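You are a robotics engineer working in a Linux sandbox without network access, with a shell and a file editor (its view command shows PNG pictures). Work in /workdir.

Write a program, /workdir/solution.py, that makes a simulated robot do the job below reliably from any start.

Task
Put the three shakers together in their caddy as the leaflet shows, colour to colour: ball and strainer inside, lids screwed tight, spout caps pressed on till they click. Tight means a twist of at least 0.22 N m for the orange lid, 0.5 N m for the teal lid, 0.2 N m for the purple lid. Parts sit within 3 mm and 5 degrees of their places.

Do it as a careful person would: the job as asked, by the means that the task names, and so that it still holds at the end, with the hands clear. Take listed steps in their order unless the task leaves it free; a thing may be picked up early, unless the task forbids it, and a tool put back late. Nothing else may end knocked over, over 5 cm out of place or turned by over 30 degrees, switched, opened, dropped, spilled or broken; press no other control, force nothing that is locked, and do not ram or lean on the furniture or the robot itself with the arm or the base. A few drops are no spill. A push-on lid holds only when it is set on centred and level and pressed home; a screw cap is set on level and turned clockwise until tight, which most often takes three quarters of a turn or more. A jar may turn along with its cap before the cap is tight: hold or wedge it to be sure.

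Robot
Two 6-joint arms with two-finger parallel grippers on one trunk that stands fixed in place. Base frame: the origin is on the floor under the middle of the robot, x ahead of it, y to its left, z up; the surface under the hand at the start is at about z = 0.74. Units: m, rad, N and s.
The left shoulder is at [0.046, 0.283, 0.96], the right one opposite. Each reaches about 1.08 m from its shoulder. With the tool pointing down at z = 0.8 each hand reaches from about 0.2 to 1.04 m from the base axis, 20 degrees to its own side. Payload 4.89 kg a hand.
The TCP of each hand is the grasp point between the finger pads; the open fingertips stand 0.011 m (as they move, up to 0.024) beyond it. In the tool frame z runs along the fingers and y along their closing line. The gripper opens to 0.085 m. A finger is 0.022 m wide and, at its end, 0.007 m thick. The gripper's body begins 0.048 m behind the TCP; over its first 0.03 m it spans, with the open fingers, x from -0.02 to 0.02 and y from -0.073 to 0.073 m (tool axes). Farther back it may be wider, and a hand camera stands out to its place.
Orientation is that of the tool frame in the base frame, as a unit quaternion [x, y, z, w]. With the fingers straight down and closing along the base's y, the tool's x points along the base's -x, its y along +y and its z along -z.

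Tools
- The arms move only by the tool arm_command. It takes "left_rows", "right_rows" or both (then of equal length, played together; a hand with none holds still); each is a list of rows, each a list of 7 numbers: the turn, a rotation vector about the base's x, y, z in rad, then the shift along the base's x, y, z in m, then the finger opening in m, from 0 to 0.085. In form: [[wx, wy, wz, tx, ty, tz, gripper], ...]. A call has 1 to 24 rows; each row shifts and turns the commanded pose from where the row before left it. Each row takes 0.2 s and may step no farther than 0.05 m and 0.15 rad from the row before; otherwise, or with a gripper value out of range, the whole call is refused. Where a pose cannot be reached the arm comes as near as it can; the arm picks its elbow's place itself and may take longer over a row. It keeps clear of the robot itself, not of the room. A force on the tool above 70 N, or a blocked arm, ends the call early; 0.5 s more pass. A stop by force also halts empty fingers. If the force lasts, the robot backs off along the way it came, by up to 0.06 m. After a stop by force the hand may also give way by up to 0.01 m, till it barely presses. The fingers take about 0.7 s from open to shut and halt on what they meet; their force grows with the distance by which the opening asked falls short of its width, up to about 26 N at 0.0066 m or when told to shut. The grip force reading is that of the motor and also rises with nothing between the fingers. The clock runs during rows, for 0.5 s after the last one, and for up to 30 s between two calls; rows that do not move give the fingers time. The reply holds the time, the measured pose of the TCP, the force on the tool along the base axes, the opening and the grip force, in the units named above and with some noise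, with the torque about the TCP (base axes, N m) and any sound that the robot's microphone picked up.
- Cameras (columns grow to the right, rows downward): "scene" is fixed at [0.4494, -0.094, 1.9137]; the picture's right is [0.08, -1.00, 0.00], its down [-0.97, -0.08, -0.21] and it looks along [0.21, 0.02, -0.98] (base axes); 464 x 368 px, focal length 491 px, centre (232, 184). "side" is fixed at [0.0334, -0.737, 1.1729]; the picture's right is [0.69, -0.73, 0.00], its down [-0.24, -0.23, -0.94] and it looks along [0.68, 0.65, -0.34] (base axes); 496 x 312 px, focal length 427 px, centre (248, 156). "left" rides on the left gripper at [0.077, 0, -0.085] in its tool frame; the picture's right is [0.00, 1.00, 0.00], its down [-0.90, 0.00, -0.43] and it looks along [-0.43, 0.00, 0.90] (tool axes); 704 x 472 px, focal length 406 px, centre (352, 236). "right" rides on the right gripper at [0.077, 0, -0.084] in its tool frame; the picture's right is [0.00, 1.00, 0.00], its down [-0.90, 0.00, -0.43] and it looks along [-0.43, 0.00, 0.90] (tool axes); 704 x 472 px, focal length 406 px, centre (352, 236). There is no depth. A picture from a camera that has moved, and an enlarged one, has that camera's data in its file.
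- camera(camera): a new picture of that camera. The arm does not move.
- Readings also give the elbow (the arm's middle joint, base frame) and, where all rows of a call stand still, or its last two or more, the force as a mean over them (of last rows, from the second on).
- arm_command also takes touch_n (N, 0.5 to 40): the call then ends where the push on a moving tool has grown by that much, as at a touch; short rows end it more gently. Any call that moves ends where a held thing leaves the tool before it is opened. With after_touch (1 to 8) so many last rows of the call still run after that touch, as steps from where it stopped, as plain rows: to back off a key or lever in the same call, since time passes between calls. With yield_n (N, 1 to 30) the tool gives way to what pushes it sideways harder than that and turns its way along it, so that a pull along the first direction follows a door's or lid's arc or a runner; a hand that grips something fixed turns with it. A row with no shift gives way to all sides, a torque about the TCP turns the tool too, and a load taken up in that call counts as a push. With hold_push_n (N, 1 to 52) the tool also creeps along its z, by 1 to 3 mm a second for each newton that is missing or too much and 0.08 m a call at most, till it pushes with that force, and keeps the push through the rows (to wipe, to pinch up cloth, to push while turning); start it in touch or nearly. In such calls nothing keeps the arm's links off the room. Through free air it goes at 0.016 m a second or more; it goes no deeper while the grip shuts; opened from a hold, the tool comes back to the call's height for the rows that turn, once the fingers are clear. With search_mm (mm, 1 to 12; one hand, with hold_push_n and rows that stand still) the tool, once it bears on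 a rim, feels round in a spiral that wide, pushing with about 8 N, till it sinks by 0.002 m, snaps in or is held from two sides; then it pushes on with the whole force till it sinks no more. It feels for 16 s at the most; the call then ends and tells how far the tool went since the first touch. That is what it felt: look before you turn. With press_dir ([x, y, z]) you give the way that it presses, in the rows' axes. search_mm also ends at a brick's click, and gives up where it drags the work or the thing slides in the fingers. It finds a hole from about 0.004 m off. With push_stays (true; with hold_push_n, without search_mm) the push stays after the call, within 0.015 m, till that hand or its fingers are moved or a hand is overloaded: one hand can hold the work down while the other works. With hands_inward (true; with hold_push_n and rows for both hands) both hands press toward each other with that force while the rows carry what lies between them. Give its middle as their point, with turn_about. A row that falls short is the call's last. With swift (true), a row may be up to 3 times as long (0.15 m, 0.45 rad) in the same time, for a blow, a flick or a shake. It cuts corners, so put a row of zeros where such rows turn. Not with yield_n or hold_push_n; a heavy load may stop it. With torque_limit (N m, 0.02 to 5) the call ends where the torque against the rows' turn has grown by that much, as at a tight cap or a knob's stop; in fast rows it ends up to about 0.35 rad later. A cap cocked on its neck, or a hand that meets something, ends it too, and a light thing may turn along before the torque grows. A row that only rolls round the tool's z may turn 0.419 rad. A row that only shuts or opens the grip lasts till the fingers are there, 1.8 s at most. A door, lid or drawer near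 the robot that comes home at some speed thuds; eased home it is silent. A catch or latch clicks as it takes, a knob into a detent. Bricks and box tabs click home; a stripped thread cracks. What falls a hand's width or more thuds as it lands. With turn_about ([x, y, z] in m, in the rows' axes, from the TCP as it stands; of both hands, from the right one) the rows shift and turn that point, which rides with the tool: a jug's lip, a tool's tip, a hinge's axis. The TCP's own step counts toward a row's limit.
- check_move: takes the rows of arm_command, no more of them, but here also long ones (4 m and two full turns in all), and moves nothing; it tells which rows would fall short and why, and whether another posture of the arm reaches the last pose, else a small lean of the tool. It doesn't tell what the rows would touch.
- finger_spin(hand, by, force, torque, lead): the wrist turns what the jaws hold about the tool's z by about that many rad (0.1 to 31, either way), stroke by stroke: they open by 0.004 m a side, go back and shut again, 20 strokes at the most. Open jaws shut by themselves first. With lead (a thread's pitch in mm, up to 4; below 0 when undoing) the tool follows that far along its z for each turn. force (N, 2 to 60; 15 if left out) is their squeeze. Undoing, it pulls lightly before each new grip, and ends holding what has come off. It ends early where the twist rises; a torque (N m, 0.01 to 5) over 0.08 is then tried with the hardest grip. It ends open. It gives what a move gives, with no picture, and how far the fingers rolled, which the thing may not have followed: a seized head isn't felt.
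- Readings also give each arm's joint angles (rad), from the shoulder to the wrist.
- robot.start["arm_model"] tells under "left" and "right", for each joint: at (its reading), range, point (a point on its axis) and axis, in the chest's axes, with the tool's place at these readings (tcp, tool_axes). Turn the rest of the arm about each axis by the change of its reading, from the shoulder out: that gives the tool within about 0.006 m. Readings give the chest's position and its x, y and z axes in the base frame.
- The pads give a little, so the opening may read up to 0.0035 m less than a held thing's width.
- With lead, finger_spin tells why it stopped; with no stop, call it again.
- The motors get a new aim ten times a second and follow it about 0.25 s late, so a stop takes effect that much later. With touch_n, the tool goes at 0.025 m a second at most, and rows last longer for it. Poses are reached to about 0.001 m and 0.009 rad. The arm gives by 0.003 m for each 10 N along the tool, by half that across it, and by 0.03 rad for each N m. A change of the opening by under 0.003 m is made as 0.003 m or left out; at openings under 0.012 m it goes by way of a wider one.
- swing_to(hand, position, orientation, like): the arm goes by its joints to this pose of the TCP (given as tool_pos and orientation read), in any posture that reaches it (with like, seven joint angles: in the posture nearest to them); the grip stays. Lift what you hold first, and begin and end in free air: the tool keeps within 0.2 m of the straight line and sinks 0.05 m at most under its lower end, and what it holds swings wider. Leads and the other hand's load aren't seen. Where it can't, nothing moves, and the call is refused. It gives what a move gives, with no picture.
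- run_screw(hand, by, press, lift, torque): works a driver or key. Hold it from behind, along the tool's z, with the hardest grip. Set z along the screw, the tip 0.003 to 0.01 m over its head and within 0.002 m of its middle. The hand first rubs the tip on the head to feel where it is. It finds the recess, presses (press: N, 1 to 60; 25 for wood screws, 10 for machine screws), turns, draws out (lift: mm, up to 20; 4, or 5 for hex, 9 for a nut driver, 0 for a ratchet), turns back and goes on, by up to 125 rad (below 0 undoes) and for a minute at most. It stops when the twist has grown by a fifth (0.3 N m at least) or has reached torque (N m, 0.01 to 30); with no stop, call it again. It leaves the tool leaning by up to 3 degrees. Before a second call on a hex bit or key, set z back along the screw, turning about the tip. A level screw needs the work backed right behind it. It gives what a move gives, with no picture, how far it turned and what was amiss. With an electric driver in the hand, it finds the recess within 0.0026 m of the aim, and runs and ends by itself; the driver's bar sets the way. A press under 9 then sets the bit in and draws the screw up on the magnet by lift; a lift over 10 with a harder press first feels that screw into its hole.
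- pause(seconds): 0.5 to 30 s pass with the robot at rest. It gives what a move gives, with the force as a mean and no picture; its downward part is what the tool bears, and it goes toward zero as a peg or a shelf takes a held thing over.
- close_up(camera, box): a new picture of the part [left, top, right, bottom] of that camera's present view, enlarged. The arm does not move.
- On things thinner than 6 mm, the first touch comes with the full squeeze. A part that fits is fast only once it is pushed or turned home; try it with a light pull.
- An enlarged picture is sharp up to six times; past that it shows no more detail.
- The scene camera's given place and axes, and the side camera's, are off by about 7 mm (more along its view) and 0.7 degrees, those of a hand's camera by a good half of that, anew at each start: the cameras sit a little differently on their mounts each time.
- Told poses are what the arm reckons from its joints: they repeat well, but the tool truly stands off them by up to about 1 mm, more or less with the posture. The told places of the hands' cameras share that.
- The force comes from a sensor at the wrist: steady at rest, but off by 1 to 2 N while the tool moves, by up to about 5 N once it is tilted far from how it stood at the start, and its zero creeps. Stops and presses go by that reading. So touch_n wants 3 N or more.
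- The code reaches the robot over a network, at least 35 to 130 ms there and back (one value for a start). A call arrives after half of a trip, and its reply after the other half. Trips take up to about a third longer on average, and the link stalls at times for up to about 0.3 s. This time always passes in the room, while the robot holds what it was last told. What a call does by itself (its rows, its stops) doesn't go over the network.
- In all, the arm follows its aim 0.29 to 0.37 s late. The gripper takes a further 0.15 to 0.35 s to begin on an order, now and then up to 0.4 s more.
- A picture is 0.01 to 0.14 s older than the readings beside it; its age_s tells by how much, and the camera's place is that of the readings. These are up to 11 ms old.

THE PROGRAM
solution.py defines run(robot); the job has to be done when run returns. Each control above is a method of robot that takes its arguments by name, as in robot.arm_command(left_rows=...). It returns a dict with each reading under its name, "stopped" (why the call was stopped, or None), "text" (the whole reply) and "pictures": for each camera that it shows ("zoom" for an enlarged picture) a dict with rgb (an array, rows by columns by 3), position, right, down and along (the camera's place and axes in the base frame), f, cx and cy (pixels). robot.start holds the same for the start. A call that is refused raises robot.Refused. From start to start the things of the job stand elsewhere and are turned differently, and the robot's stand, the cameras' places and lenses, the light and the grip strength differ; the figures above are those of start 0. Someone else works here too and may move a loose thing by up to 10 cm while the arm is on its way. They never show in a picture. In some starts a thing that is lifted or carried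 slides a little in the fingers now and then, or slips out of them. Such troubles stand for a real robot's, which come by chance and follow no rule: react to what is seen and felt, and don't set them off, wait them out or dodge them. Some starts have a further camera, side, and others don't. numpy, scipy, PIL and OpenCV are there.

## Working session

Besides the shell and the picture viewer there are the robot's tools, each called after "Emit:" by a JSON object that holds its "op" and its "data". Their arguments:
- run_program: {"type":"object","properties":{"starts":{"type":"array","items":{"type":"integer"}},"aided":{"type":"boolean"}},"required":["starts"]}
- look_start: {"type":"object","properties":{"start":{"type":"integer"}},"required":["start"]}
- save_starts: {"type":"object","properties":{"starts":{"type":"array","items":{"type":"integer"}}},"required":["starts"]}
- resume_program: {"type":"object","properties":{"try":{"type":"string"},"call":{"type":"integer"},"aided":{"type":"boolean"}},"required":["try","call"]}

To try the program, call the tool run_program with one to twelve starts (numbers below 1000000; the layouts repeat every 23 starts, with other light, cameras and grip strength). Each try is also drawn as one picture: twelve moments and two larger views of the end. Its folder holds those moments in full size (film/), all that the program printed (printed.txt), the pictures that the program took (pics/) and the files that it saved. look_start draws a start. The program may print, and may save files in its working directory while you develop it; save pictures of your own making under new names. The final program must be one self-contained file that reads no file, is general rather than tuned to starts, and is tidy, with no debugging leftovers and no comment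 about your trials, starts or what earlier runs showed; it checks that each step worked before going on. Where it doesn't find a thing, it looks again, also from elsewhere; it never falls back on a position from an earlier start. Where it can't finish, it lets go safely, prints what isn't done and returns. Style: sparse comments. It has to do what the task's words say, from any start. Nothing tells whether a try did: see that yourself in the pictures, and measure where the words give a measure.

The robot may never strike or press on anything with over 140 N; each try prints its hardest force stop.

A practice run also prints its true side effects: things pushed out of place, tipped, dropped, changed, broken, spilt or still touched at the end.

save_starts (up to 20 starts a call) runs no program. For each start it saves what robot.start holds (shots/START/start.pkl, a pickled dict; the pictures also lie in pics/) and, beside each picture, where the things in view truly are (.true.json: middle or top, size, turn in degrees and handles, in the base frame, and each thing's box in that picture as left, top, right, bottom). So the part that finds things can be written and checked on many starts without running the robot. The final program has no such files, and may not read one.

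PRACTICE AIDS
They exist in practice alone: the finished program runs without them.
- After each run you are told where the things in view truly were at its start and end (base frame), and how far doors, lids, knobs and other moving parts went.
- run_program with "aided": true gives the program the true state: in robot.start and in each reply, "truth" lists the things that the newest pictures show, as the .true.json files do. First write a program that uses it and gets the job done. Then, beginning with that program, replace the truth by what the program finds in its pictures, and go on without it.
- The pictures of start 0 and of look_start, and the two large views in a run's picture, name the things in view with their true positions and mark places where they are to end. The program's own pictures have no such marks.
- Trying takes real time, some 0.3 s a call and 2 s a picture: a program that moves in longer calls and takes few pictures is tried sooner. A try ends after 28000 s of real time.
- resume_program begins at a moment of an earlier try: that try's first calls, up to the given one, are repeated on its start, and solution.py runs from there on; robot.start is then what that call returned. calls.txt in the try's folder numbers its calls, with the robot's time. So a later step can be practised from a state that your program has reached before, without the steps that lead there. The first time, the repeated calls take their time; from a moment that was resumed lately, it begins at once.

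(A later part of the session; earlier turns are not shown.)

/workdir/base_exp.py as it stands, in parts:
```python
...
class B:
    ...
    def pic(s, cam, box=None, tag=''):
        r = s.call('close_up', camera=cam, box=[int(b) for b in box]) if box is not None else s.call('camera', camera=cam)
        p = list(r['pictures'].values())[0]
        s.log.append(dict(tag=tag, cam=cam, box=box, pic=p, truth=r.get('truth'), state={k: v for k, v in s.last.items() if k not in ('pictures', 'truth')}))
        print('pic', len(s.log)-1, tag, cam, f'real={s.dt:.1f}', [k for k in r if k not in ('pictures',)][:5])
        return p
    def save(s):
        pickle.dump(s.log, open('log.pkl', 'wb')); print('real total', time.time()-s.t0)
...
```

Emit:
{"op": "run_program", "data": {"starts": [2], "aided": true}}

```text
start 2: the program ran to its end; ended at 83 s after 63 calls; force stops 0; side effects: none; picture: runs/004_start2/film.png
truly, at the start (base frame, m): shaker caddy middle [0.584, -0.152, 0.766], turned -91.0 degrees; orange shaker cup middle [0.584, 0.24, 0.803], turned 74.0 degrees; mixing ball middle [0.518, -0.389, 0.763], turned -104.0 degrees; white strainer middle [0.525, 0.047, 0.759], turned -55.0 degrees; teal shaker cup middle [0.672, 0.253, 0.803], turned 156.0 degrees; mixing ball middle [0.709, -0.412, 0.763], turned -115.0 degrees; white strainer middle [0.42, -0.027, 0.751], turned -173.0 degrees; purple shaker cup middle [0.658, 0.088, 0.803], turned -53.0 degrees; mixing ball middle [0.63, -0.415, 0.763], turned 120.0 degrees; white strainer middle [0.512, 0.154, 0.759], turned 110.0 degrees; orange lid middle [0.657, -0.49, 0.77], turned -154.0 degrees; orange spout cap middle [0.664, -0.235, 0.757], turned 87.0 degrees; teal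 lid middle [0.766, -0.52, 0.762], turned -144.0 degrees; teal spout cap middle [0.676, -0.337, 0.757], turned -128.0 degrees; purple lid middle [0.493, -0.661, 0.762], turned -176.0 degrees; purple spout cap middle [0.538, -0.327, 0.757], turned -169.0 degrees
truly, at the end (base frame, m): shaker caddy middle [0.584, -0.152, 0.766], turned -91.0 degrees; orange shaker cup middle [0.584, 0.24, 0.803], turned 74.0 degrees; mixing ball middle [0.518, -0.389, 0.763], turned -104.0 degrees; white strainer middle [0.525, 0.047, 0.759], turned -55.0 degrees; teal shaker cup middle [0.672, 0.253, 0.803], turned 156.0 degrees; mixing ball middle [0.709, -0.412, 0.763], turned -115.0 degrees; white strainer middle [0.42, -0.027, 0.751], turned -173.0 degrees; purple shaker cup middle [0.658, 0.088, 0.803], turned -53.0 degrees; mixing ball middle [0.63, -0.415, 0.763], turned 120.0 degrees; white strainer middle [0.512, 0.154, 0.759], turned 110.0 degrees; orange lid middle [0.657, -0.49, 0.77], turned -154.0 degrees; orange spout cap middle [0.664, -0.235, 0.757], turned 87.0 degrees; teal lid middle [0.766, -0.52, 0.762], turned -144.0 degrees; teal spout cap middle [0.676, -0.337, 0.757], turned -128.0 degrees; purple lid middle [0.493, -0.661, 0.762], turned -176.0 degrees; purple spout cap middle [0.538, -0.327, 0.757], turned -169.0 degrees
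f=0.1 stop=None []
pic 20 purple shaker cup left real=0.7 ['stopped', 'text', '2.51 times; it has an f, cx and cy of its own', 'truth']
move           t=66.5 real=1.4 p=[0.5411, 0.1677, 0.9334] q=[0.285, 0.917, -0.079, 0.266] F=[0.4, 1.1, 0.6] M=[-0.12, 0.09, -0.07] w=0.0851 gf=0.1 stop=None []
pic 21 purple shaker cup left real=0.6 ['stopped', 'text', '2.51 times; it has an f, cx and cy of its own', 'truth']
move           t=69.2 real=1.7 p=[0.5191, 0.0471, 0.9519] q=[-0.001, 0.992, 0.0, -0.123] F=[-0.7, 0.2, -0.1] M=[-0.06, -0.06, -0.01] w=0.0851 gf=0.0 stop=None []
pic 22 white strainer left real=0.7 ['stopped', 'text', '5.30 times; it has an f, cx and cy of its own', 'truth']
move           t=71.8 real=1.6 p=[0.4086, 0.1274, 0.8896] q=[0.285, 0.918, -0.084, 0.264] F=[0.3, 0.9, 1.0] M=[-0.1, 0.1, -0.05] w=0.0851 gf=0.1 stop=None []
pic 23 white strainer left real=0.6 ['stopped', 'text', '5.30 times; it has an f, cx and cy of its own', 'truth']
move           t=74.0 real=1.4 p=[0.4551, 0.0002, 1.1087] q=[-0.001, 0.929, 0.002, 0.369] F=[1.2, 2.4, 0.6] M=[-0.25, 0.18, -0.22] w=0.0851 gf=0.0 stop=None []
pic 24 room left real=0.7 ['stopped', 'text', 'taken', 'truth']
move           t=76.0 real=1.4 p=[0.5007, 0.2, 1.0001] q=[-0.002, 1.0, -0.002, -0.002] F=[0.2, 0.0, 0.3] M=[-0.01, 0.02, 0.0] w=0.0851 gf=0.0 stop=None []
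grip           t=77.0 real=0.9 p=[0.5004, 0.1999, 0.9998] q=[-0.002, 1.0, -0.001, -0.002] F=[0.2, -0.4, 0.2] M=[0.04, 0.03, 0.0] w=0.0851 gf=0.0 stop=None []
pic 25 fingers left real=0.6 ['stopped', 'text', 'taken', 'truth']
grip           t=78.4 real=1.2 p=[0.5004, 0.1999, 0.9998] q=[-0.002, 1.0, -0.001, -0.002] F=[0.1, -0.2, -0.1] M=[0.0, 0.01, -0.01] w=0.0604 gf=0.0 stop=None []
pic 26 fingers left real=0.6 ['stopped', 'text', 'taken', 'truth']
grip           t=80.0 real=1.0 p=[0.5004, 0.1999, 0.9998] q=[-0.002, 1.0, -0.001, -0.002] F=[0.0, -0.4, 0.2] M=[0.04, 0.0, -0.01] w=0.0304 gf=0.0 stop=None []
pic 27 fingers left real=0.6 ['stopped', 'text', 'taken', 'truth']
grip           t=81.4 real=1.0 p=[0.5004, 0.1999, 0.9998] q=[-0.002, 1.0, -0.001, -0.002] F=[-0.1, 0.1, -0.1] M=[-0.04, -0.02, -0.01] w=0.0131 gf=0.0 stop=None []
pic 28 fingers left real=0.7 ['stopped', 'text', 'taken', 'truth']
grip           t=82.8 real=0.7 p=[0.5004, 0.1999, 0.9998] q=[-0.002, 1.0, -0.001, -0.002] F=[0.2, -0.4, 0.2] M=[0.03, 0.03, 0.0] w=0.0 gf=30.4 stop=None []
pic 29 fingers left real=0.6 ['stopped', 'text', 'taken', 'truth']
real total 75.63622450828552
```

```bash
cd /workdir; d=$(ls -d runs/* | tail -1); ls $d; cat $d/printed.txt
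```

```text
calls.txt
film
film.png
log.pkl
pics
printed.txt
solution.py
/workdir/runs/004_start2
move           t=2.6 real=1.7 p=[0.4498, 0.4501, 1.0999] q=[0.0, 1.0, -0.002, 0.001] F=[0.5, 0.2, -0.1] M=[-0.02, 0.06, -0.01] w=0.0851 gf=0.0 stop=None []
want [ 0.533  -0.152   0.9522] [ 0.      1.      0.     -0.0015]
move           t=4.9 real=2.1 p=[0.5329, -0.1517, 0.9522] q=[0.0, 1.0, -0.001, 0.0] F=[0.0, -0.5, 0.1] M=[0.07, -0.02, -0.03] w=0.0851 gf=0.0 stop=None []
[0.269, 0.19, 0.0, 1.866, 2.056, 1.573, 0.267]
pic 0 cal right real=0.7 ['stopped', 'text', 'taken', 'truth']
want [ 0.6172 -0.152   1.1062] [ 0.      0.9756  0.     -0.2197]
move           t=6.7 real=1.0 p=[0.6172, -0.1519, 1.1064] q=[-0.001, 0.976, 0.001, -0.219] F=[-1.0, -0.7, 0.4] M=[0.11, -0.12, -0.08] w=0.0851 gf=0.2 stop=None []
[0.195, 0.545, 0.0, 0.915, 1.025, 1.487, 0.176]
pic 1 cal right real=1.1 ['stopped', 'text', 'taken', 'truth']
want [ 0.5804 -0.2029  0.9522] [-0.6816  0.7317 -0.001  -0.0011]
move           t=10.3 real=2.0 p=[0.5797, -0.2022, 0.9528] q=[-0.681, 0.733, -0.004, -0.003] F=[0.1, 0.0, -0.3] M=[-0.02, 0.02, -0.01] w=0.0851 gf=0.0 stop=None []
[0.161, 0.234, 0.0, 1.808, 2.044, 1.58, -1.337]
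pic 2 cal right real=0.7 ['stopped', 'text', 'taken', 'truth']
want [ 0.4491 -0.152   0.9432] [0.     0.9841 0.     0.1776]
move           t=13.5 real=2.0 p=[0.4495, -0.1523, 0.9425] q=[-0.001, 0.983, 0.003, 0.181] F=[0.6, 0.8, -0.9] M=[-0.1, 0.05, -0.02] w=0.0851 gf=0.1 stop=None []
[0.382, -0.037, 0.0, 2.299, 2.604, 1.698, 0.356]
pic 3 cal right real=1.5 ['stopped', 'text', 'taken', 'truth']
want [ 0.5804 -0.1011  0.9522] [ 0.6816  0.7317  0.001  -0.0011]
move           t=16.7 real=2.3 p=[0.5798, -0.1, 0.9526] q=[0.683, 0.731, 0.002, -0.004] F=[0.1, 0.2, -0.2] M=[-0.01, 0.03, -0.04] w=0.0851 gf=0.1 stop=None []
[0.328, 0.335, 0.0, 1.674, 2.011, 1.562, 1.831]
pic 4 cal right real=0.7 ['stopped', 'text', 'taken', 'truth']
want [ 0.6126 -0.1348  0.9862] [ 0.9611  0.2668  0.0688 -0.0191]
move           t=19.3 real=1.5 p=[0.6129, -0.1346, 0.9861] q=[0.961, 0.268, 0.069, -0.02] F=[-0.2, 1.1, -0.7] M=[-0.16, -0.02, -0.05] w=0.0851 gf=0.0 stop=None []
[0.241, 0.271, 0.0, 1.714, 2.122, 1.527, 2.841]
pic 5 cal right real=0.8 ['stopped', 'text', 'taken', 'truth']
want [ 0.588  -0.1623  0.9884] [ 0.5564  0.8132  0.0964 -0.1409]
move           t=22.6 real=2.5 p=[0.5872, -0.1624, 0.9885] q=[0.558, 0.812, 0.098, -0.142] F=[0.9, 0.7, 0.0] M=[-0.09, 0.13, 0.02] w=0.0851 gf=0.0 stop=None []
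[0.084, 0.253, 0.0, 1.698, 1.85, 1.241, 1.271]
pic 6 cal right real=0.6 ['stopped', 'text', 'taken', 'truth']
move           t=25.2 real=2.1 p=[0.5002, -0.3994, 1.0492] q=[-0.001, 1.0, 0.002, 0.003] F=[-0.4, 0.4, -0.4] M=[-0.04, -0.05, -0.06] w=0.0851 gf=0.0 stop=None []
move           t=27.7 real=1.7 p=[0.7707, -0.5199, 0.9059] q=[-0.002, 0.993, -0.001, -0.121] F=[-0.8, -0.2, 0.3] M=[0.05, -0.11, -0.05] w=0.0851 gf=0.0 stop=None []
pic 7 teal lid right real=0.6 ['stopped', 'text', '4.00 times; it has an f, cx and cy of its own', 'truth']
move           t=30.3 real=1.2 p=[0.6832, -0.464, 0.866] q=[0.286, 0.918, -0.083, 0.262] F=[-0.2, 1.2, -1.3] M=[-0.2, -0.12, -0.1] w=0.0851 gf=0.0 stop=None []
pic 8 teal lid right real=0.7 ['stopped', 'text', '4.00 times; it has an f, cx and cy of its own', 'truth']
move           t=33.0 real=2.0 p=[0.6808, -0.3366, 0.9014] q=[-0.001, 0.993, 0.001, -0.12] F=[-0.6, -0.8, 0.1] M=[0.12, -0.09, -0.05] w=0.0851 gf=0.1 stop=None []
pic 9 teal spout cap right real=0.6 ['stopped', 'text', '4.00 times; it has an f, cx and cy of its own', 'truth']
move           t=35.6 real=1.7 p=[0.594, -0.2803, 0.8606] q=[0.286, 0.918, -0.079, 0.262] F=[0.0, 1.1, -1.5] M=[-0.16, -0.1, -0.1] w=0.0851 gf=0.0 stop=None []
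pic 10 teal spout cap right real=0.7 ['stopped', 'text', '4.00 times; it has an f, cx and cy of its own', 'truth']
move           t=38.2 real=1.9 p=[0.5224, -0.3893, 0.9073] q=[-0.003, 0.993, 0.001, -0.119] F=[0.2, -0.5, -0.2] M=[0.09, 0.03, -0.05] w=0.0851 gf=0.1 stop=None []
pic 11 mixing ball right real=0.5 ['stopped', 'text', '4.00 times; it has an f, cx and cy of its own', 'truth']
move           t=40.8 real=1.7 p=[0.4359, -0.3329, 0.8663] q=[0.287, 0.918, -0.08, 0.261] F=[-0.1, 1.5, -1.5] M=[-0.24, -0.1, -0.09] w=0.0851 gf=0.1 stop=None []
pic 12 mixing ball right real=0.6 ['stopped', 'text', '4.00 times; it has an f, cx and cy of its own', 'truth']
move           t=43.0 real=1.6 p=[0.4493, -0.4496, 1.1007] q=[-0.003, 1.0, 0.0, 0.0] F=[-0.1, 0.0, -0.4] M=[0.01, 0.01, -0.03] w=0.0851 gf=0.1 stop=None []
move           t=46.9 real=1.9 p=[0.5318, -0.1524, 0.952] q=[0.0, 1.0, 0.0, 0.0] F=[-0.2, 0.2, 0.2] M=[-0.05, 0.0, 0.0] w=0.0851 gf=0.0 stop=None []
[0.7, 0.637, 0.0, 1.213, 1.848, 1.571, 0.7]
pic 13 cal left real=0.7 ['stopped', 'text', 'taken', 'truth']
move           t=48.7 real=1.0 p=[0.5955, -0.1505, 1.0678] q=[-0.001, 0.986, -0.003, -0.165] F=[-0.7, -0.2, 0.0] M=[-0.01, -0.07, -0.03] w=0.0851 gf=0.0 stop=None ['left hand out of reach, approached as far as the arm can: row 4 (row 4: joint 3 at its end (1 is at the shoulder); short by 0.045 m and 0.105 rad)']
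[0.586, 1.075, 0.0, 0.072, 0.869, 1.386, 0.562]
pic 14 cal left real=0.6 ['stopped', 'text', 'taken', 'truth']
move           t=52.0 real=2.3 p=[0.5804, -0.1009, 0.9519] q=[0.681, 0.733, 0.004, -0.001] F=[-0.3, 0.3, 0.2] M=[-0.06, -0.05, 0.0] w=0.0851 gf=0.0 stop=None []
[0.606, 0.625, 0.0, 1.23, 1.855, 1.58, -0.892]
pic 15 cal left real=0.7 ['stopped', 'text', 'taken', 'truth']
move           t=55.2 real=2.2 p=[0.4498, -0.1519, 0.943] q=[0.002, 0.984, -0.001, 0.177] F=[0.8, 0.9, 0.7] M=[-0.1, 0.15, -0.03] w=0.0851 gf=0.0 stop=None []
[0.871, 0.475, 0.0, 1.607, 2.32, 1.84, 0.836]
pic 16 cal left real=0.8 ['stopped', 'text', 'taken', 'truth']
move           t=58.4 real=2.0 p=[0.5798, -0.2022, 0.9513] q=[-0.682, 0.731, 0.002, -0.001] F=[-0.2, 0.1, 0.2] M=[-0.03, -0.01, 0.0] w=0.0851 gf=0.0 stop=None []
[0.709, 0.826, 0.0, 0.883, 1.705, 1.569, 2.21]
pic 17 cal left real=0.8 ['stopped', 'text', 'taken', 'truth']
move           t=61.6 real=2.4 p=[0.5955, -0.1519, 0.9891] q=[0.0, 0.986, -0.002, -0.169] F=[-0.9, -0.4, -0.2] M=[0.01, -0.09, -0.04] w=0.0851 gf=0.0 stop=None []
[0.586, 0.937, 0.0, 0.548, 1.201, 1.382, 0.562]
pic 18 cal left real=0.6 ['stopped', 'text', 'taken', 'truth']
pic 19 ring left real=0.5 ['stopped', 'text', '4.00 times; it has an f, cx and cy of its own', 'truth']
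move           t=63.9 real=1.6 p=[0.652, 0.0881, 0.996] q=[-0.001, 0.992, 0.0, -0.125] F=[-0.3, -0.3, 0.0] M=[0.0, -0.04, -0.02] w=0.0851 gf=0.1 stop=None []
pic 20 purple shaker cup left real=0.7 ['stopped', 'text', '2.51 times; it has an f, cx and cy of its own', 'truth']
move           t=66.5 real=1.4 p=[0.5411, 0.1677, 0.9334] q=[0.285, 0.917, -0.079, 0.266] F=[0.4, 1.1, 0.6] M=[-0.12, 0.09, -0.07] w=0.0851 gf=0.1 stop=None []
pic 21 purple shaker cup left real=0.6 ['stopped', 'text', '2.51 times; it has an f, cx and cy of its own', 'truth']
move           t=69.2 real=1.7 p=[0.5191, 0.0471, 0.9519] q=[-0.001, 0.992, 0.0, -0.123] F=[-0.7, 0.2, -0.1] M=[-0.06, -0.06, -0.01] w=0.0851 gf=0.0 stop=None []
pic 22 white strainer left real=0.7 ['stopped', 'text', '5.30 times; it has an f, cx and cy of its own', 'truth']
move           t=71.8 real=1.6 p=[0.4086, 0.1274, 0.8896] q=[0.285, 0.918, -0.084, 0.264] F=[0.3, 0.9, 1.0] M=[-0.1, 0.1, -0.05] w=0.0851 gf=0.1 stop=None []
pic 23 white strainer left real=0.6 ['stopped', 'text', '5.30 times; it has an f, cx and cy of its own', 'truth']
move           t=74.0 real=1.4 p=[0.4551, 0.0002, 1.1087] q=[-0.001, 0.929, 0.002, 0.369] F=[1.2, 2.4, 0.6] M=[-0.25, 0.18, -0.22] w=0.0851 gf=0.0 stop=None []
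pic 24 room left real=0.7 ['stopped', 'text', 'taken', 'truth']
move           t=76.0 real=1.4 p=[0.5007, 0.2, 1.0001] q=[-0.002, 1.0, -0.002, -0.002] F=[0.2, 0.0, 0.3] M=[-0.01, 0.02, 0.0] w=0.0851 gf=0.0 stop=None []
grip           t=77.0 real=0.9 p=[0.5004, 0.1999, 0.9998] q=[-0.002, 1.0, -0.001, -0.002] F=[0.2, -0.4, 0.2] M=[0.04, 0.03, 0.0] w=0.0851 gf=0.0 stop=None []
pic 25 fingers left real=0.6 ['stopped', 'text', 'taken', 'truth']
grip           t=78.4 real=1.2 p=[0.5004, 0.1999, 0.9998] q=[-0.002, 1.0, -0.001, -0.002] F=[0.1, -0.2, -0.1] M=[0.0, 0.01, -0.01] w=0.0604 gf=0.0 stop=None []
pic 26 fingers left real=0.6 ['stopped', 'text', 'taken', 'truth']
grip           t=80.0 real=1.0 p=[0.5004, 0.1999, 0.9998] q=[-0.002, 1.0, -0.001, -0.002] F=[0.0, -0.4, 0.2] M=[0.04, 0.0, -0.01] w=0.0304 gf=0.0 stop=None []
pic 27 fingers left real=0.6 ['stopped', 'text', 'taken', 'truth']
grip           t=81.4 real=1.0 p=[0.5004, 0.1999, 0.9998] q=[-0.002, 1.0, -0.001, -0.002] F=[-0.1, 0.1, -0.1] M=[-0.04, -0.02, -0.01] w=0.0131 gf=0.0 stop=None []
pic 28 fingers left real=0.7 ['stopped', 'text', 'taken', 'truth']
grip           t=82.8 real=0.7 p=[0.5004, 0.1999, 0.9998] q=[-0.002, 1.0, -0.001, -0.002] F=[0.2, -0.4, 0.2] M=[0.03, 0.03, 0.0] w=0.0 gf=30.4 stop=None []
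pic 29 fingers left real=0.6 ['stopped', 'text', 'taken', 'truth']
real total 75.63622450828552
```

```bash
cd /workdir; cat > dump.py <<'E'
import sys, pickle, cv2, numpy as np
# usage: dump.py log.pkl out cols scale idx...
L=pickle.load(open(sys.argv[1],'rb')); out,cols,sc=sys.argv[2],int(sys.argv[3]),float(sys.argv[4])
idx=[int(i) for i in sys.argv[5:]] or range(len(L))
ims=[]
for i in idx:
    im=np.ascontiguousarray(L[i]['pic']['rgb'][:,:,::-1]); im=cv2.resize(im,None,fx=sc,fy=sc,interpolation=cv2.INTER_AREA if sc<1 else cv2.INTER_CUBIC)
    cv2.putText(im,f"{i} {L[i]['tag']}",(3,12),cv2.FONT_HERSHEY_SIMPLEX,0.45,(0,255,255),1); ims.append(im)
h=max(i.shape[0] for i in ims); w=max(i.shape[1] for i in ims); rows=(len(ims)+cols-1)//cols
M=np.zeros((rows*h,cols*w,3),np.uint8)
for k,i in enumerate(ims): M[k//cols*h:k//cols*h+i.shape[0],k%cols*w:k%cols*w+i.shape[1]]=i
cv2.imwrite(out,M)
E
python3 dump.py runs/004_start2/log.pkl tmp/a.png 3 0.8 7 8 9 10 11 12 19 20 21 22 23 24
python3 dump.py runs/004_start2/log.pkl tmp/b.png 3 0.7 0 1 3 25 26 27 28 29 5
```

```text
(no output)
```

View /workdir/tmp/a.png

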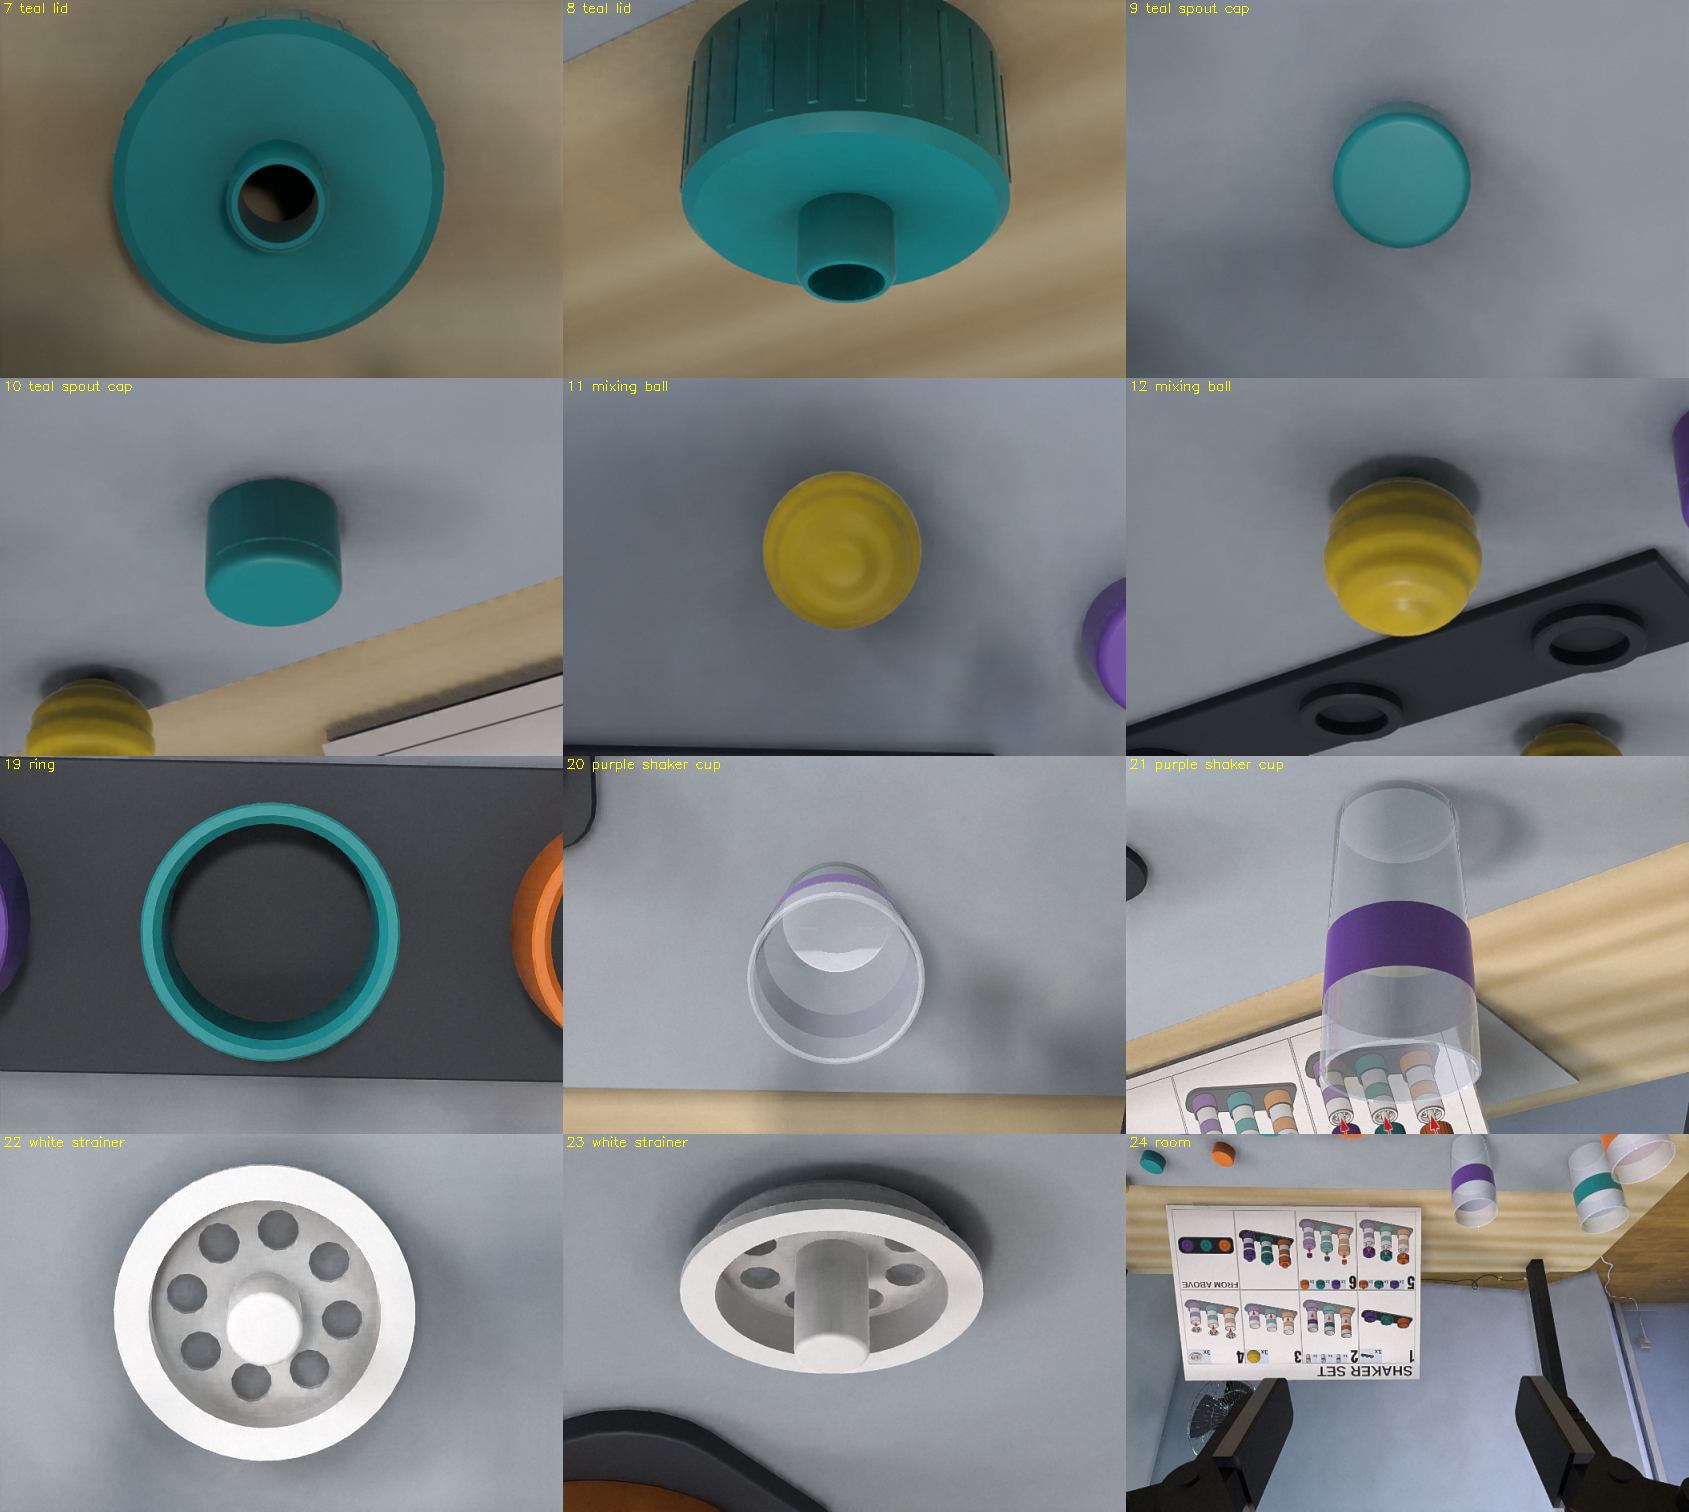

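View /workdir/tmp/b.png

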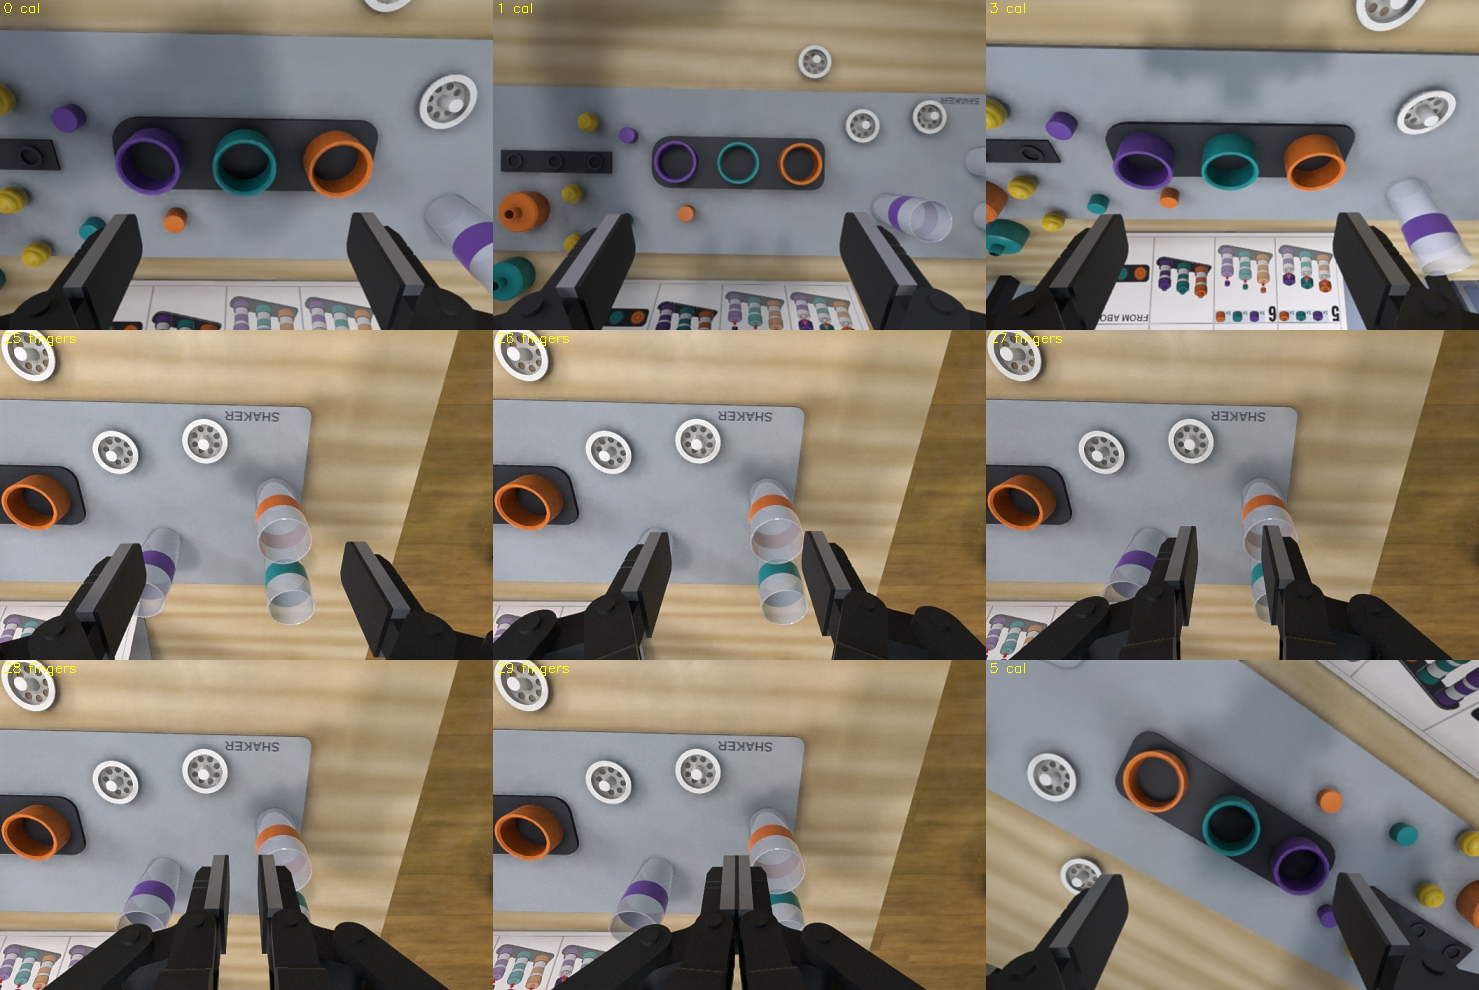

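View /workdir/runs/004_start2/film.png

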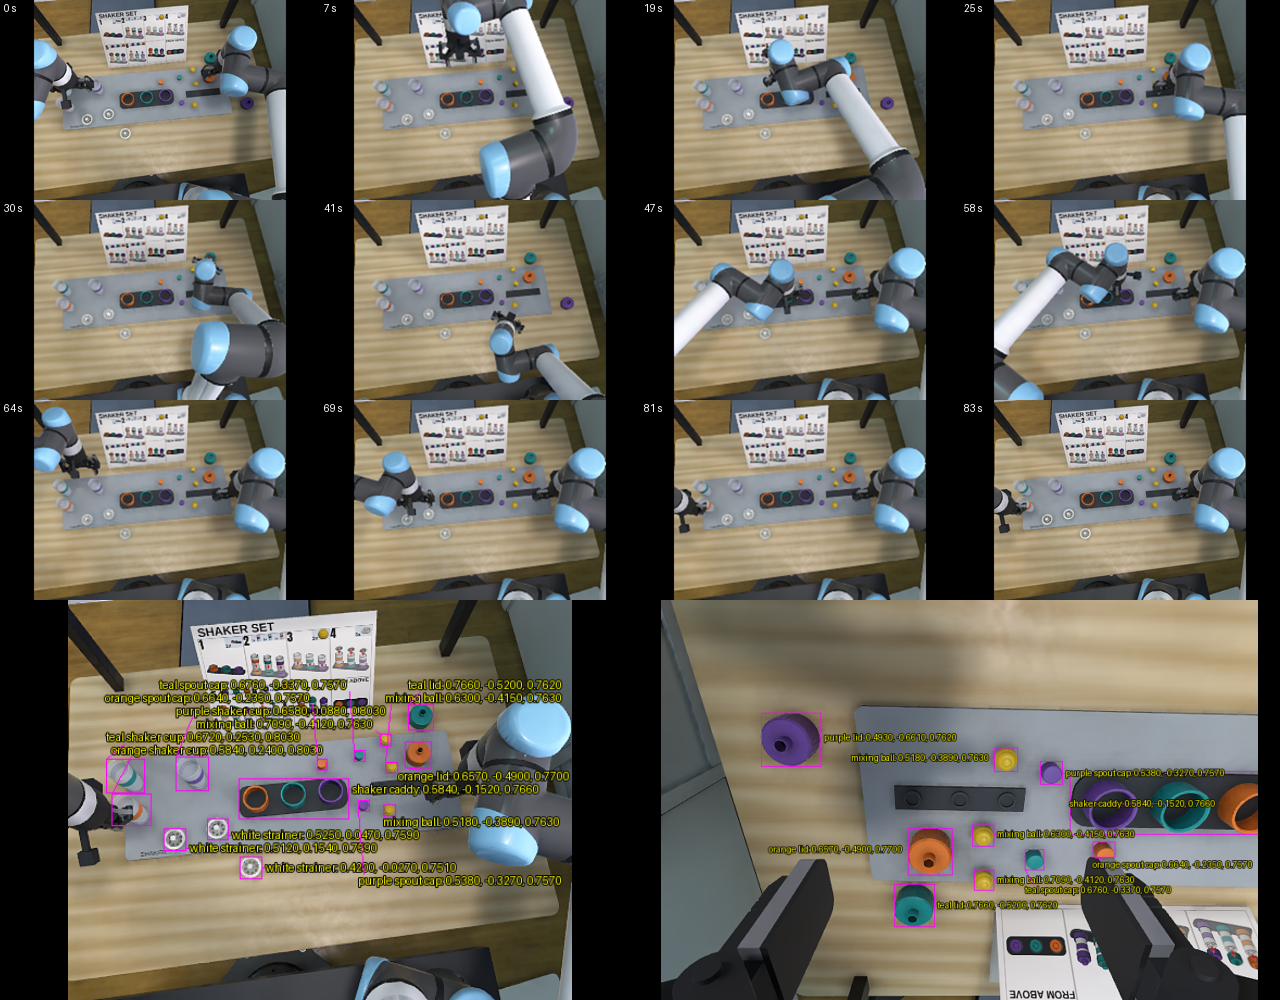

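```bash
cd /workdir; mkdir -p dev; cat > dev/v0.py <<'E'
import numpy as np, cv2, pickle
from scipy.spatial.transform import Rotation as Rot
from scipy.optimize import least_squares
np.set_printoptions(precision=4, suppress=True, linewidth=200)
def rot(w): return Rot.from_rotvec(w).as_matrix()
class View:
    def __init__(s, pic, fix=np.zeros(6)):
        s.rgb = pic['rgb']; s.f, s.cx, s.cy = pic['f'], pic['cx'], pic['cy']
        s.R0 = Rot.from_matrix(np.column_stack([pic['right'], pic['down'], pic['along']])).as_matrix(); s.p0 = np.array(pic['position'])
        s.img = cv2.GaussianBlur(s.rgb.astype(np.float32), (0, 0), .7); s.fix(fix)
    def fix(s, x):
        s.p = s.p0 + s.R0 @ x[:3]; s.R = s.R0 @ rot(x[3:6])
    def px(s, X):
        c = (X - s.p) @ s.R
        return c[..., :2] / c[..., 2:] * s.f + [s.cx - .5, s.cy - .5]
    def sample(s, uv):
        from scipy.ndimage import map_coordinates
        return np.stack([map_coordinates(s.img[..., k], [uv[..., 1], uv[..., 0]], order=1, mode='nearest') for k in range(3)], -1)
def circ(c, r, n=90):
    t = np.linspace(0, 2*np.pi, n, endpoint=False)
    e = np.column_stack([np.cos(t), np.sin(t), 0*t])
    return c + r*e, np.column_stack([-e[:, 1], e[:, 0], 0*t]), e
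def snap(v, X, T, rng):
    u = v.px(X); t = v.px(X + 1e-4*T) - u; t /= np.linalg.norm(t, axis=1)[:, None]; n = np.column_stack([t[:, 1], -t[:, 0]])
    s = np.arange(-rng-1, rng+1.01, .25)
    I = v.sample(u[:, None] + s[None, :, None]*n[:, None])
    g = np.linalg.norm(I[:, 4:] - I[:, :-4], axis=2); s = s[2:-2]
    k = np.argmax(g, 1).clip(1, len(s)-2); i = np.arange(len(k))
    a, b, c = g[i, k-1], g[i, k], g[i, k+1]
    off = s[k] + .25*np.clip(.5*(a-c)/(a-2*b+c-1e-9), -1, 1)
    return u + off[:, None]*n, n, b
E
cat > dev/cal0.py <<'E'
from v0 import *
L = pickle.load(open('../runs/004_start2/log.pkl', 'rb'))
ids = [i for i, l in enumerate(L) if l['tag'] == 'cal']
V = {i: View(L[i]['pic']) for i in ids}
# params: fixR(6) fixL(6) cx cy z yaw spacing rout rin hbase fscale k1
def wells(x): 
    d = np.array([np.cos(x[15]), np.sin(x[15]), 0]); return [x[12:15] + k*x[16]*d for k in (-1, 0, 1)]
x = np.r_[np.zeros(12), .584, -.152, .784, np.radians(89), .098, .0325, 0, 0]
def pxk(v, X, x):
    c = (X - v.p) @ v.R; q = c[:, :2]/c[:, 2:]
    return q*(1+x[18]+x[19]*(q**2).sum(1)[:, None])*v.f + [v.cx-.5, v.cy-.5]
for it, rng in enumerate([12, 8, 5, 3, 2, 1.5, 1.5, 1.5]):
    obs = []
    for i in ids:
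        v = V[i]; v.fix(x[:6] if L[i]['cam'] == 'right' else x[6:12])
        for k, c in enumerate(wells(x)):
            X, T, e = circ(c, x[17])
            ok = ((v.p - X)*e).sum(1) < -0.01
            if not ok.any(): continue
            m, n, g = snap(v, X[ok], T[ok], rng)
            obs.append((i, k, e[ok], m, n, g))
    def res(x):
        W = wells(x); out = []
        for i, k, e, m, n, g in obs:
            v = V[i]; v.fix(x[:6] if L[i]['cam'] == 'right' else x[6:12])
            out.append(((pxk(v, W[k]+x[17]*e, x) - m)*n).sum(1))
        return np.r_[np.concatenate(out), x[18:]*(1e4 if it < 7 else 0)]
    r = least_squares(res, x, loss='soft_l1' if it < 3 else 'cauchy', f_scale=max(.3, rng/6), x_scale=.001); x = r.x
    print(rng, np.median(abs(r.fun)), x*1000)
    if it == 6: np.save('cal2.npy', x)
k = 0
for i, w, e, m, n, g in obs:
    print(i, w, len(e), np.median(r.fun[k:k+len(e)]).round(2), end=' | '); k += len(e)
E
cd dev; python3 cal0.py
```

```text
12 1.584199909160533 [  -3.5263   -8.7584  -14.5235  -26.0732   12.7015  -29.0797   -8.3073   -7.8793  -19.0397  -23.52     33.3556  -21.7701  582.6525 -152.9229  776.649  1587.511   102.9266   33.8961    0.0007
   -0.006 ]
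8 1.4764731099550252 [  -3.0515   -6.5015  -25.9376  -19.9284   12.2595    2.0877   -6.2207   -7.7336  -32.0174  -25.5194   28.6048    8.62    582.6947 -152.8909  776.1401 1555.9189  105.6136   35.4745   -0.008
   -0.0072]
5 1.2036052695667414 [  -2.1893   -8.2679  -21.0955  -24.3461   10.2318    9.14     -5.19     -9.7129  -27.0984  -30.8351   26.672    14.6424  582.7471 -152.7863  776.1823 1548.4315  104.4547   34.819    -0.0085
   -0.0035]
3 0.42942323266693083 [   0.5942   -2.9298    3.8701  -11.3425    1.6339   12.2141   -0.9299   -1.8089   -2.8808  -12.366    14.8432   13.6888  582.8155 -152.421   780.8432 1542.2829   95.9316   31.6342   -0.0028
   -0.0003]
2 0.24234626882685406 [   0.5168   -0.0417    4.1034   -4.6604    1.5888    7.6039   -0.1644   -0.6574   -2.6543   -9.9521   12.7858    6.2128  582.8237 -152.4089  782.957  1547.0251   95.1076   31.4703   -0.0012
   -0.    ]
1.5 0.21962658196616852 [   0.4948    0.0087    4.3406   -4.5149    1.6663    7.8922    0.0127   -0.4535   -2.384    -9.3007   12.3143    6.1194  582.8225 -152.3908  782.9686 1546.744    95.0228   31.4408   -0.001
    0.    ]
1.5 0.22029900014629802 [   0.491     0.0158    4.37     -4.4978    1.6805    7.9408    0.0517   -0.4098   -2.3506   -9.1745   12.2159    6.1236  582.8234 -152.3886  782.97   1546.7161   95.0124   31.4383   -0.001
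    0.    ]
1.5 0.21724677835675144 [   0.4966    0.0194    4.2028   -4.4444    1.6723    7.8773    0.0963   -0.6531   -2.5361   -9.9516   12.1197    6.0332  582.8025 -152.3956  783.1267 1546.8482   95.572    31.6069   -5.7278
    0.5909]
0 0 49 -0.08 | 0 1 50 -0.03 | 0 2 49 -0.06 | 1 0 51 0.01 | 1 1 90 -0.02 | 1 2 52 0.07 | 2 0 69 -0.1 | 2 1 50 0.16 | 2 2 48 -0.0 | 3 0 48 -0.18 | 3 1 47 -0.22 | 3 2 48 -0.19 | 4 0 48 0.07 | 4 1 50 0.25 | 4 2 65 0.01 | 5 0 49 -0.06 | 5 1 51 0.08 | 5 2 52 0.2 | 6 0 50 0.09 | 6 1 66 -0.05 | 6 2 54 0.31 | 13 0 49 -0.05 | 13 1 49 -0.05 | 13 2 49 -0.07 | 14 0 51 -0.15 | 14 1 65 -0.2 | 14 2 51 -0.04 | 15 0 47 1.11 | 15 1 50 1.21 | 15 2 64 1.09 | 16 0 48 0.15 | 16 1 47 0.03 | 16 2 48 0.08 | 17 0 64 -1.31 | 17 1 50 -1.05 | 17 2 48 -0.87 | 18 0 51 0.07 | 18 1 65 -0.08 | 18 2 51 0.2 | 
```

```bash
cd /workdir/dev; cat > dims.py <<'E'
from v0 import *
L = pickle.load(open('../runs/004_start2/log.pkl', 'rb')); x = np.load('cal2.npy')
def mk(i): return View(L[i]['pic'], x[:6] if L[i]['cam'] == 'right' else x[6:12])
def fitc(v, c, r, rng=(25, 12, 6, 3, 2), far=None):
    c = np.array(c, float)
    for g in rng:
        X, T, e = circ(c, r, 180)
        ok = ((v.p - X)*e).sum(1) < 0 if far else np.ones(len(X), bool)
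        m, n, _ = snap(v, X[ok], T[ok], g)
        c[:2] = least_squares(lambda q: ((v.px(np.r_[q, c[2]]+r*e[ok])-m)*n).sum(1), c[:2], loss='cauchy', f_scale=g/5, x_scale=.001).x
    return c
def hough(v, c, z0, rmax, hmax, name):
    rs = np.arange(.003, rmax, .0001); hs = np.arange(-.003, hmax, .0001)
    gx = cv2.Sobel(v.img, -1, 1, 0)/8; gy = cv2.Sobel(v.img, -1, 0, 1)/8
    H = np.zeros((len(hs), len(rs), 3))
    for j, h in enumerate(hs):
        _, T, e = circ(np.zeros(3), 1, 72)
        X = np.r_[c[:2], z0+h] + rs[:, None, None]*e; u = v.px(X); t = v.px(X+1e-4*T)-u; t /= np.linalg.norm(t, axis=2)[..., None]
        u = u.astype(np.float32)
        g = np.linalg.norm(cv2.remap(gx, u[..., 0], u[..., 1], 1)*t[..., 1:] - cv2.remap(gy, u[..., 0], u[..., 1], 1)*t[..., :1], axis=2)
        H[j] = np.sqrt(g).mean(1)[:, None]
    from scipy.ndimage import maximum_filter
    h = H[..., 0]; pk = np.argwhere((h == maximum_filter(h, 9)) & (h > .45*h.max()))
    pk = sorted(pk, key=lambda p: -h[tuple(p)])[:16]
    print(name, c, [(round(rs[b]*1e3, 1).item(), round(hs[a]*1e3, 1).item(), round(h[a, b], 2).item()) for a, b in pk])
    return (H[::-1]/H.max())**1.5*255
ims = []
for name, i, c, r, z0, rmax, hmax, far in [('lid', 8, [.766, -.52, .785], .008, .74, .034, .05, 0), ('cap', 10, [.676, -.337, .765], .0125, .748, .016, .022, 1), ('str', 23, [.525, .047, .758], .0265, .748, .03, .026, 1), ('cup', 21, [.658, .088, .858], .027, .748, .03, .115, 1), ('ring', 16, [.5828, -.1524, .784], .0315, .748, .035, .04, 1)]:
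    v = mk(i)
    c0 = {'lid': (7, .03, .028), 'cap': (9, .013, .016), 'str': (22, .0265, .01), 'cup': (20, .027, .11), 'ring': (19, .0315, .036)}[name]
    c1 = fitc(mk(c0[0]), [c[0], c[1], z0+c0[2]], c0[1], far=1)
    c2 = fitc(v, np.r_[c1[:2], z0+c0[2]], c0[1], rng=(8, 4, 2), far=1)
    print(name, c1, c2)
    hough(mk(c0[0]), c1, z0, rmax, hmax, name+' top')
    ims.append(hough(v, c2, z0, rmax, hmax, name))
h = max(i.shape[0] for i in ims)
cv2.imwrite('../tmp/a.png', np.hstack([np.pad(i, ((h-len(i), 0), (0, 10), (0, 0))) for i in ims]))
E
python3 dims.py
```

```text
lid [ 0.7667 -0.5196  0.768 ] [ 0.7689 -0.5217  0.768 ]
lid top [ 0.7667 -0.5196  0.768 ] [(7.0, 41.2, 4.49), (30.9, 25.2, 3.73), (7.4, 43.9, 3.69), (7.7, 45.5, 3.28), (7.7, 38.4, 3.1), (5.5, 32.1, 2.83), (8.3, 41.6, 2.61), (6.1, 29.4, 2.54), (9.6, 30.6, 2.51), (28.7, 32.2, 2.38), (8.0, 20.4, 2.38), (28.4, 27.7, 2.35), (3.8, 23.3, 2.29), (30.9, 20.0, 2.29), (31.2, 19.0, 2.29), (4.3, 26.0, 2.21)]
lid [ 0.7689 -0.5217  0.768 ] [(7.0, 42.8, 6.11), (31.0, 26.4, 3.63), (28.5, 29.0, 3.4), (9.2, 41.6, 3.28), (3.9, 45.0, 2.88), (3.2, 45.4, 2.88)]
cap [ 0.6749 -0.3368  0.764 ] [ 0.6766 -0.3369  0.764 ]
cap top [ 0.6749 -0.3368  0.764 ] [(12.6, 17.7, 4.18), (11.7, 21.7, 3.14), (11.2, 18.4, 2.77), (13.9, 12.0, 2.36), (13.5, 9.1, 2.3), (13.1, 6.4, 2.06), (12.9, 4.5, 2.03), (12.8, 3.6, 2.02), (14.0, 7.1, 2.01), (12.4, 0.2, 1.95)]
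cap [ 0.6766 -0.3369  0.764 ] [(12.3, 16.4, 3.68), (13.4, -0.0, 2.73), (3.9, 6.3, 2.26), (15.2, 14.6, 2.24), (11.1, -2.8, 2.11), (3.3, 21.8, 2.05), (13.3, 13.3, 2.03), (13.2, 12.6, 2.03), (12.5, 12.2, 1.93), (4.7, 21.0, 1.91), (7.0, 19.7, 1.9), (5.8, 20.4, 1.88), (15.8, 1.7, 1.83), (3.0, 9.3, 1.73), (3.3, 10.6, 1.72), (3.0, 8.1, 1.7)]
str [0.5247 0.0471 0.758 ] [0.5252 0.0471 0.758 ]
str top [0.5247 0.0471 0.758 ] [(26.5, 10.0, 8.76), (20.4, 10.1, 8.0), (6.4, 21.4, 4.85)]
str [0.5252 0.0471 0.758 ] [(26.5, 10.0, 7.38), (20.4, 10.0, 6.97), (6.5, 21.5, 3.81), (27.8, 9.1, 3.51), (26.5, 7.9, 3.47)]
cup [0.6557 0.0875 0.858 ] [0.6562 0.0894 0.858 ]
cup top [0.6557 0.0875 0.858 ] [(22.3, 15.8, 4.01), (25.6, 113.8, 3.91), (25.9, 93.5, 3.7), (23.8, 8.8, 3.67), (20.7, 23.0, 3.46), (21.6, 19.0, 3.45), (26.3, 114.9, 3.33), (27.5, 108.3, 3.29), (22.9, 12.7, 3.28), (25.5, 67.7, 3.25), (18.6, 32.3, 3.1), (27.1, 109.4, 3.09), (24.0, 73.5, 2.95), (19.6, 27.7, 2.91), (27.9, 111.1, 2.77), (25.5, 90.1, 2.76)]
cup [0.6562 0.0894 0.858 ] [(26.7, 85.1, 4.99), (26.2, 59.5, 4.76), (3.0, 99.0, 4.46), (24.8, 110.9, 4.2), (25.8, 111.6, 4.18), (26.7, 110.9, 3.83), (26.2, 110.5, 3.75), (22.9, 6.0, 3.65), (28.0, 113.1, 3.54), (27.0, 112.5, 3.46), (29.1, 86.7, 3.32), (4.7, 71.9, 3.2), (12.8, 103.7, 3.18), (25.0, 83.9, 3.12), (24.3, 109.5, 3.08), (6.4, 100.8, 3.04)]
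ring [ 0.5828 -0.1524  0.784 ] [ 0.5754 -0.1497  0.784 ]
ring top [ 0.5828 -0.1524  0.784 ] [(26.4, 35.1, 5.89), (31.4, 36.3, 5.47), (31.5, 35.6, 5.46), (28.4, 37.2, 4.98), (28.5, 36.5, 4.97), (30.8, 39.4, 4.75), (26.2, 10.9, 3.83), (28.4, 23.4, 3.42), (31.6, 20.1, 3.31), (31.5, 20.6, 3.31), (31.5, 7.1, 3.22), (26.3, 22.4, 3.06), (26.2, 20.6, 3.05), (26.3, 23.6, 3.05), (28.1, -1.3, 2.86), (30.7, 11.2, 2.65)]
ring [ 0.5754 -0.1497  0.784 ] [(27.7, 39.9, 5.11), (3.0, 12.6, 4.8), (24.0, 39.9, 3.56), (3.8, 17.9, 3.4), (15.2, 26.1, 3.32), (13.2, 27.4, 3.21), (21.3, 32.5, 3.12), (19.6, 30.2, 3.08), (33.5, 33.9, 3.04), (18.1, 29.1, 3.02), (17.7, 32.2, 2.98), (7.7, 17.9, 2.97), (6.8, 17.0, 2.96), (20.1, 34.9, 2.94), (10.3, 20.5, 2.94), (8.3, 22.4, 2.86)][ WARN:0@14.563] global loadsave.cpp:1063 imwrite_ Unsupported depth image for selected encoder is fallbacked to CV_8U.
```

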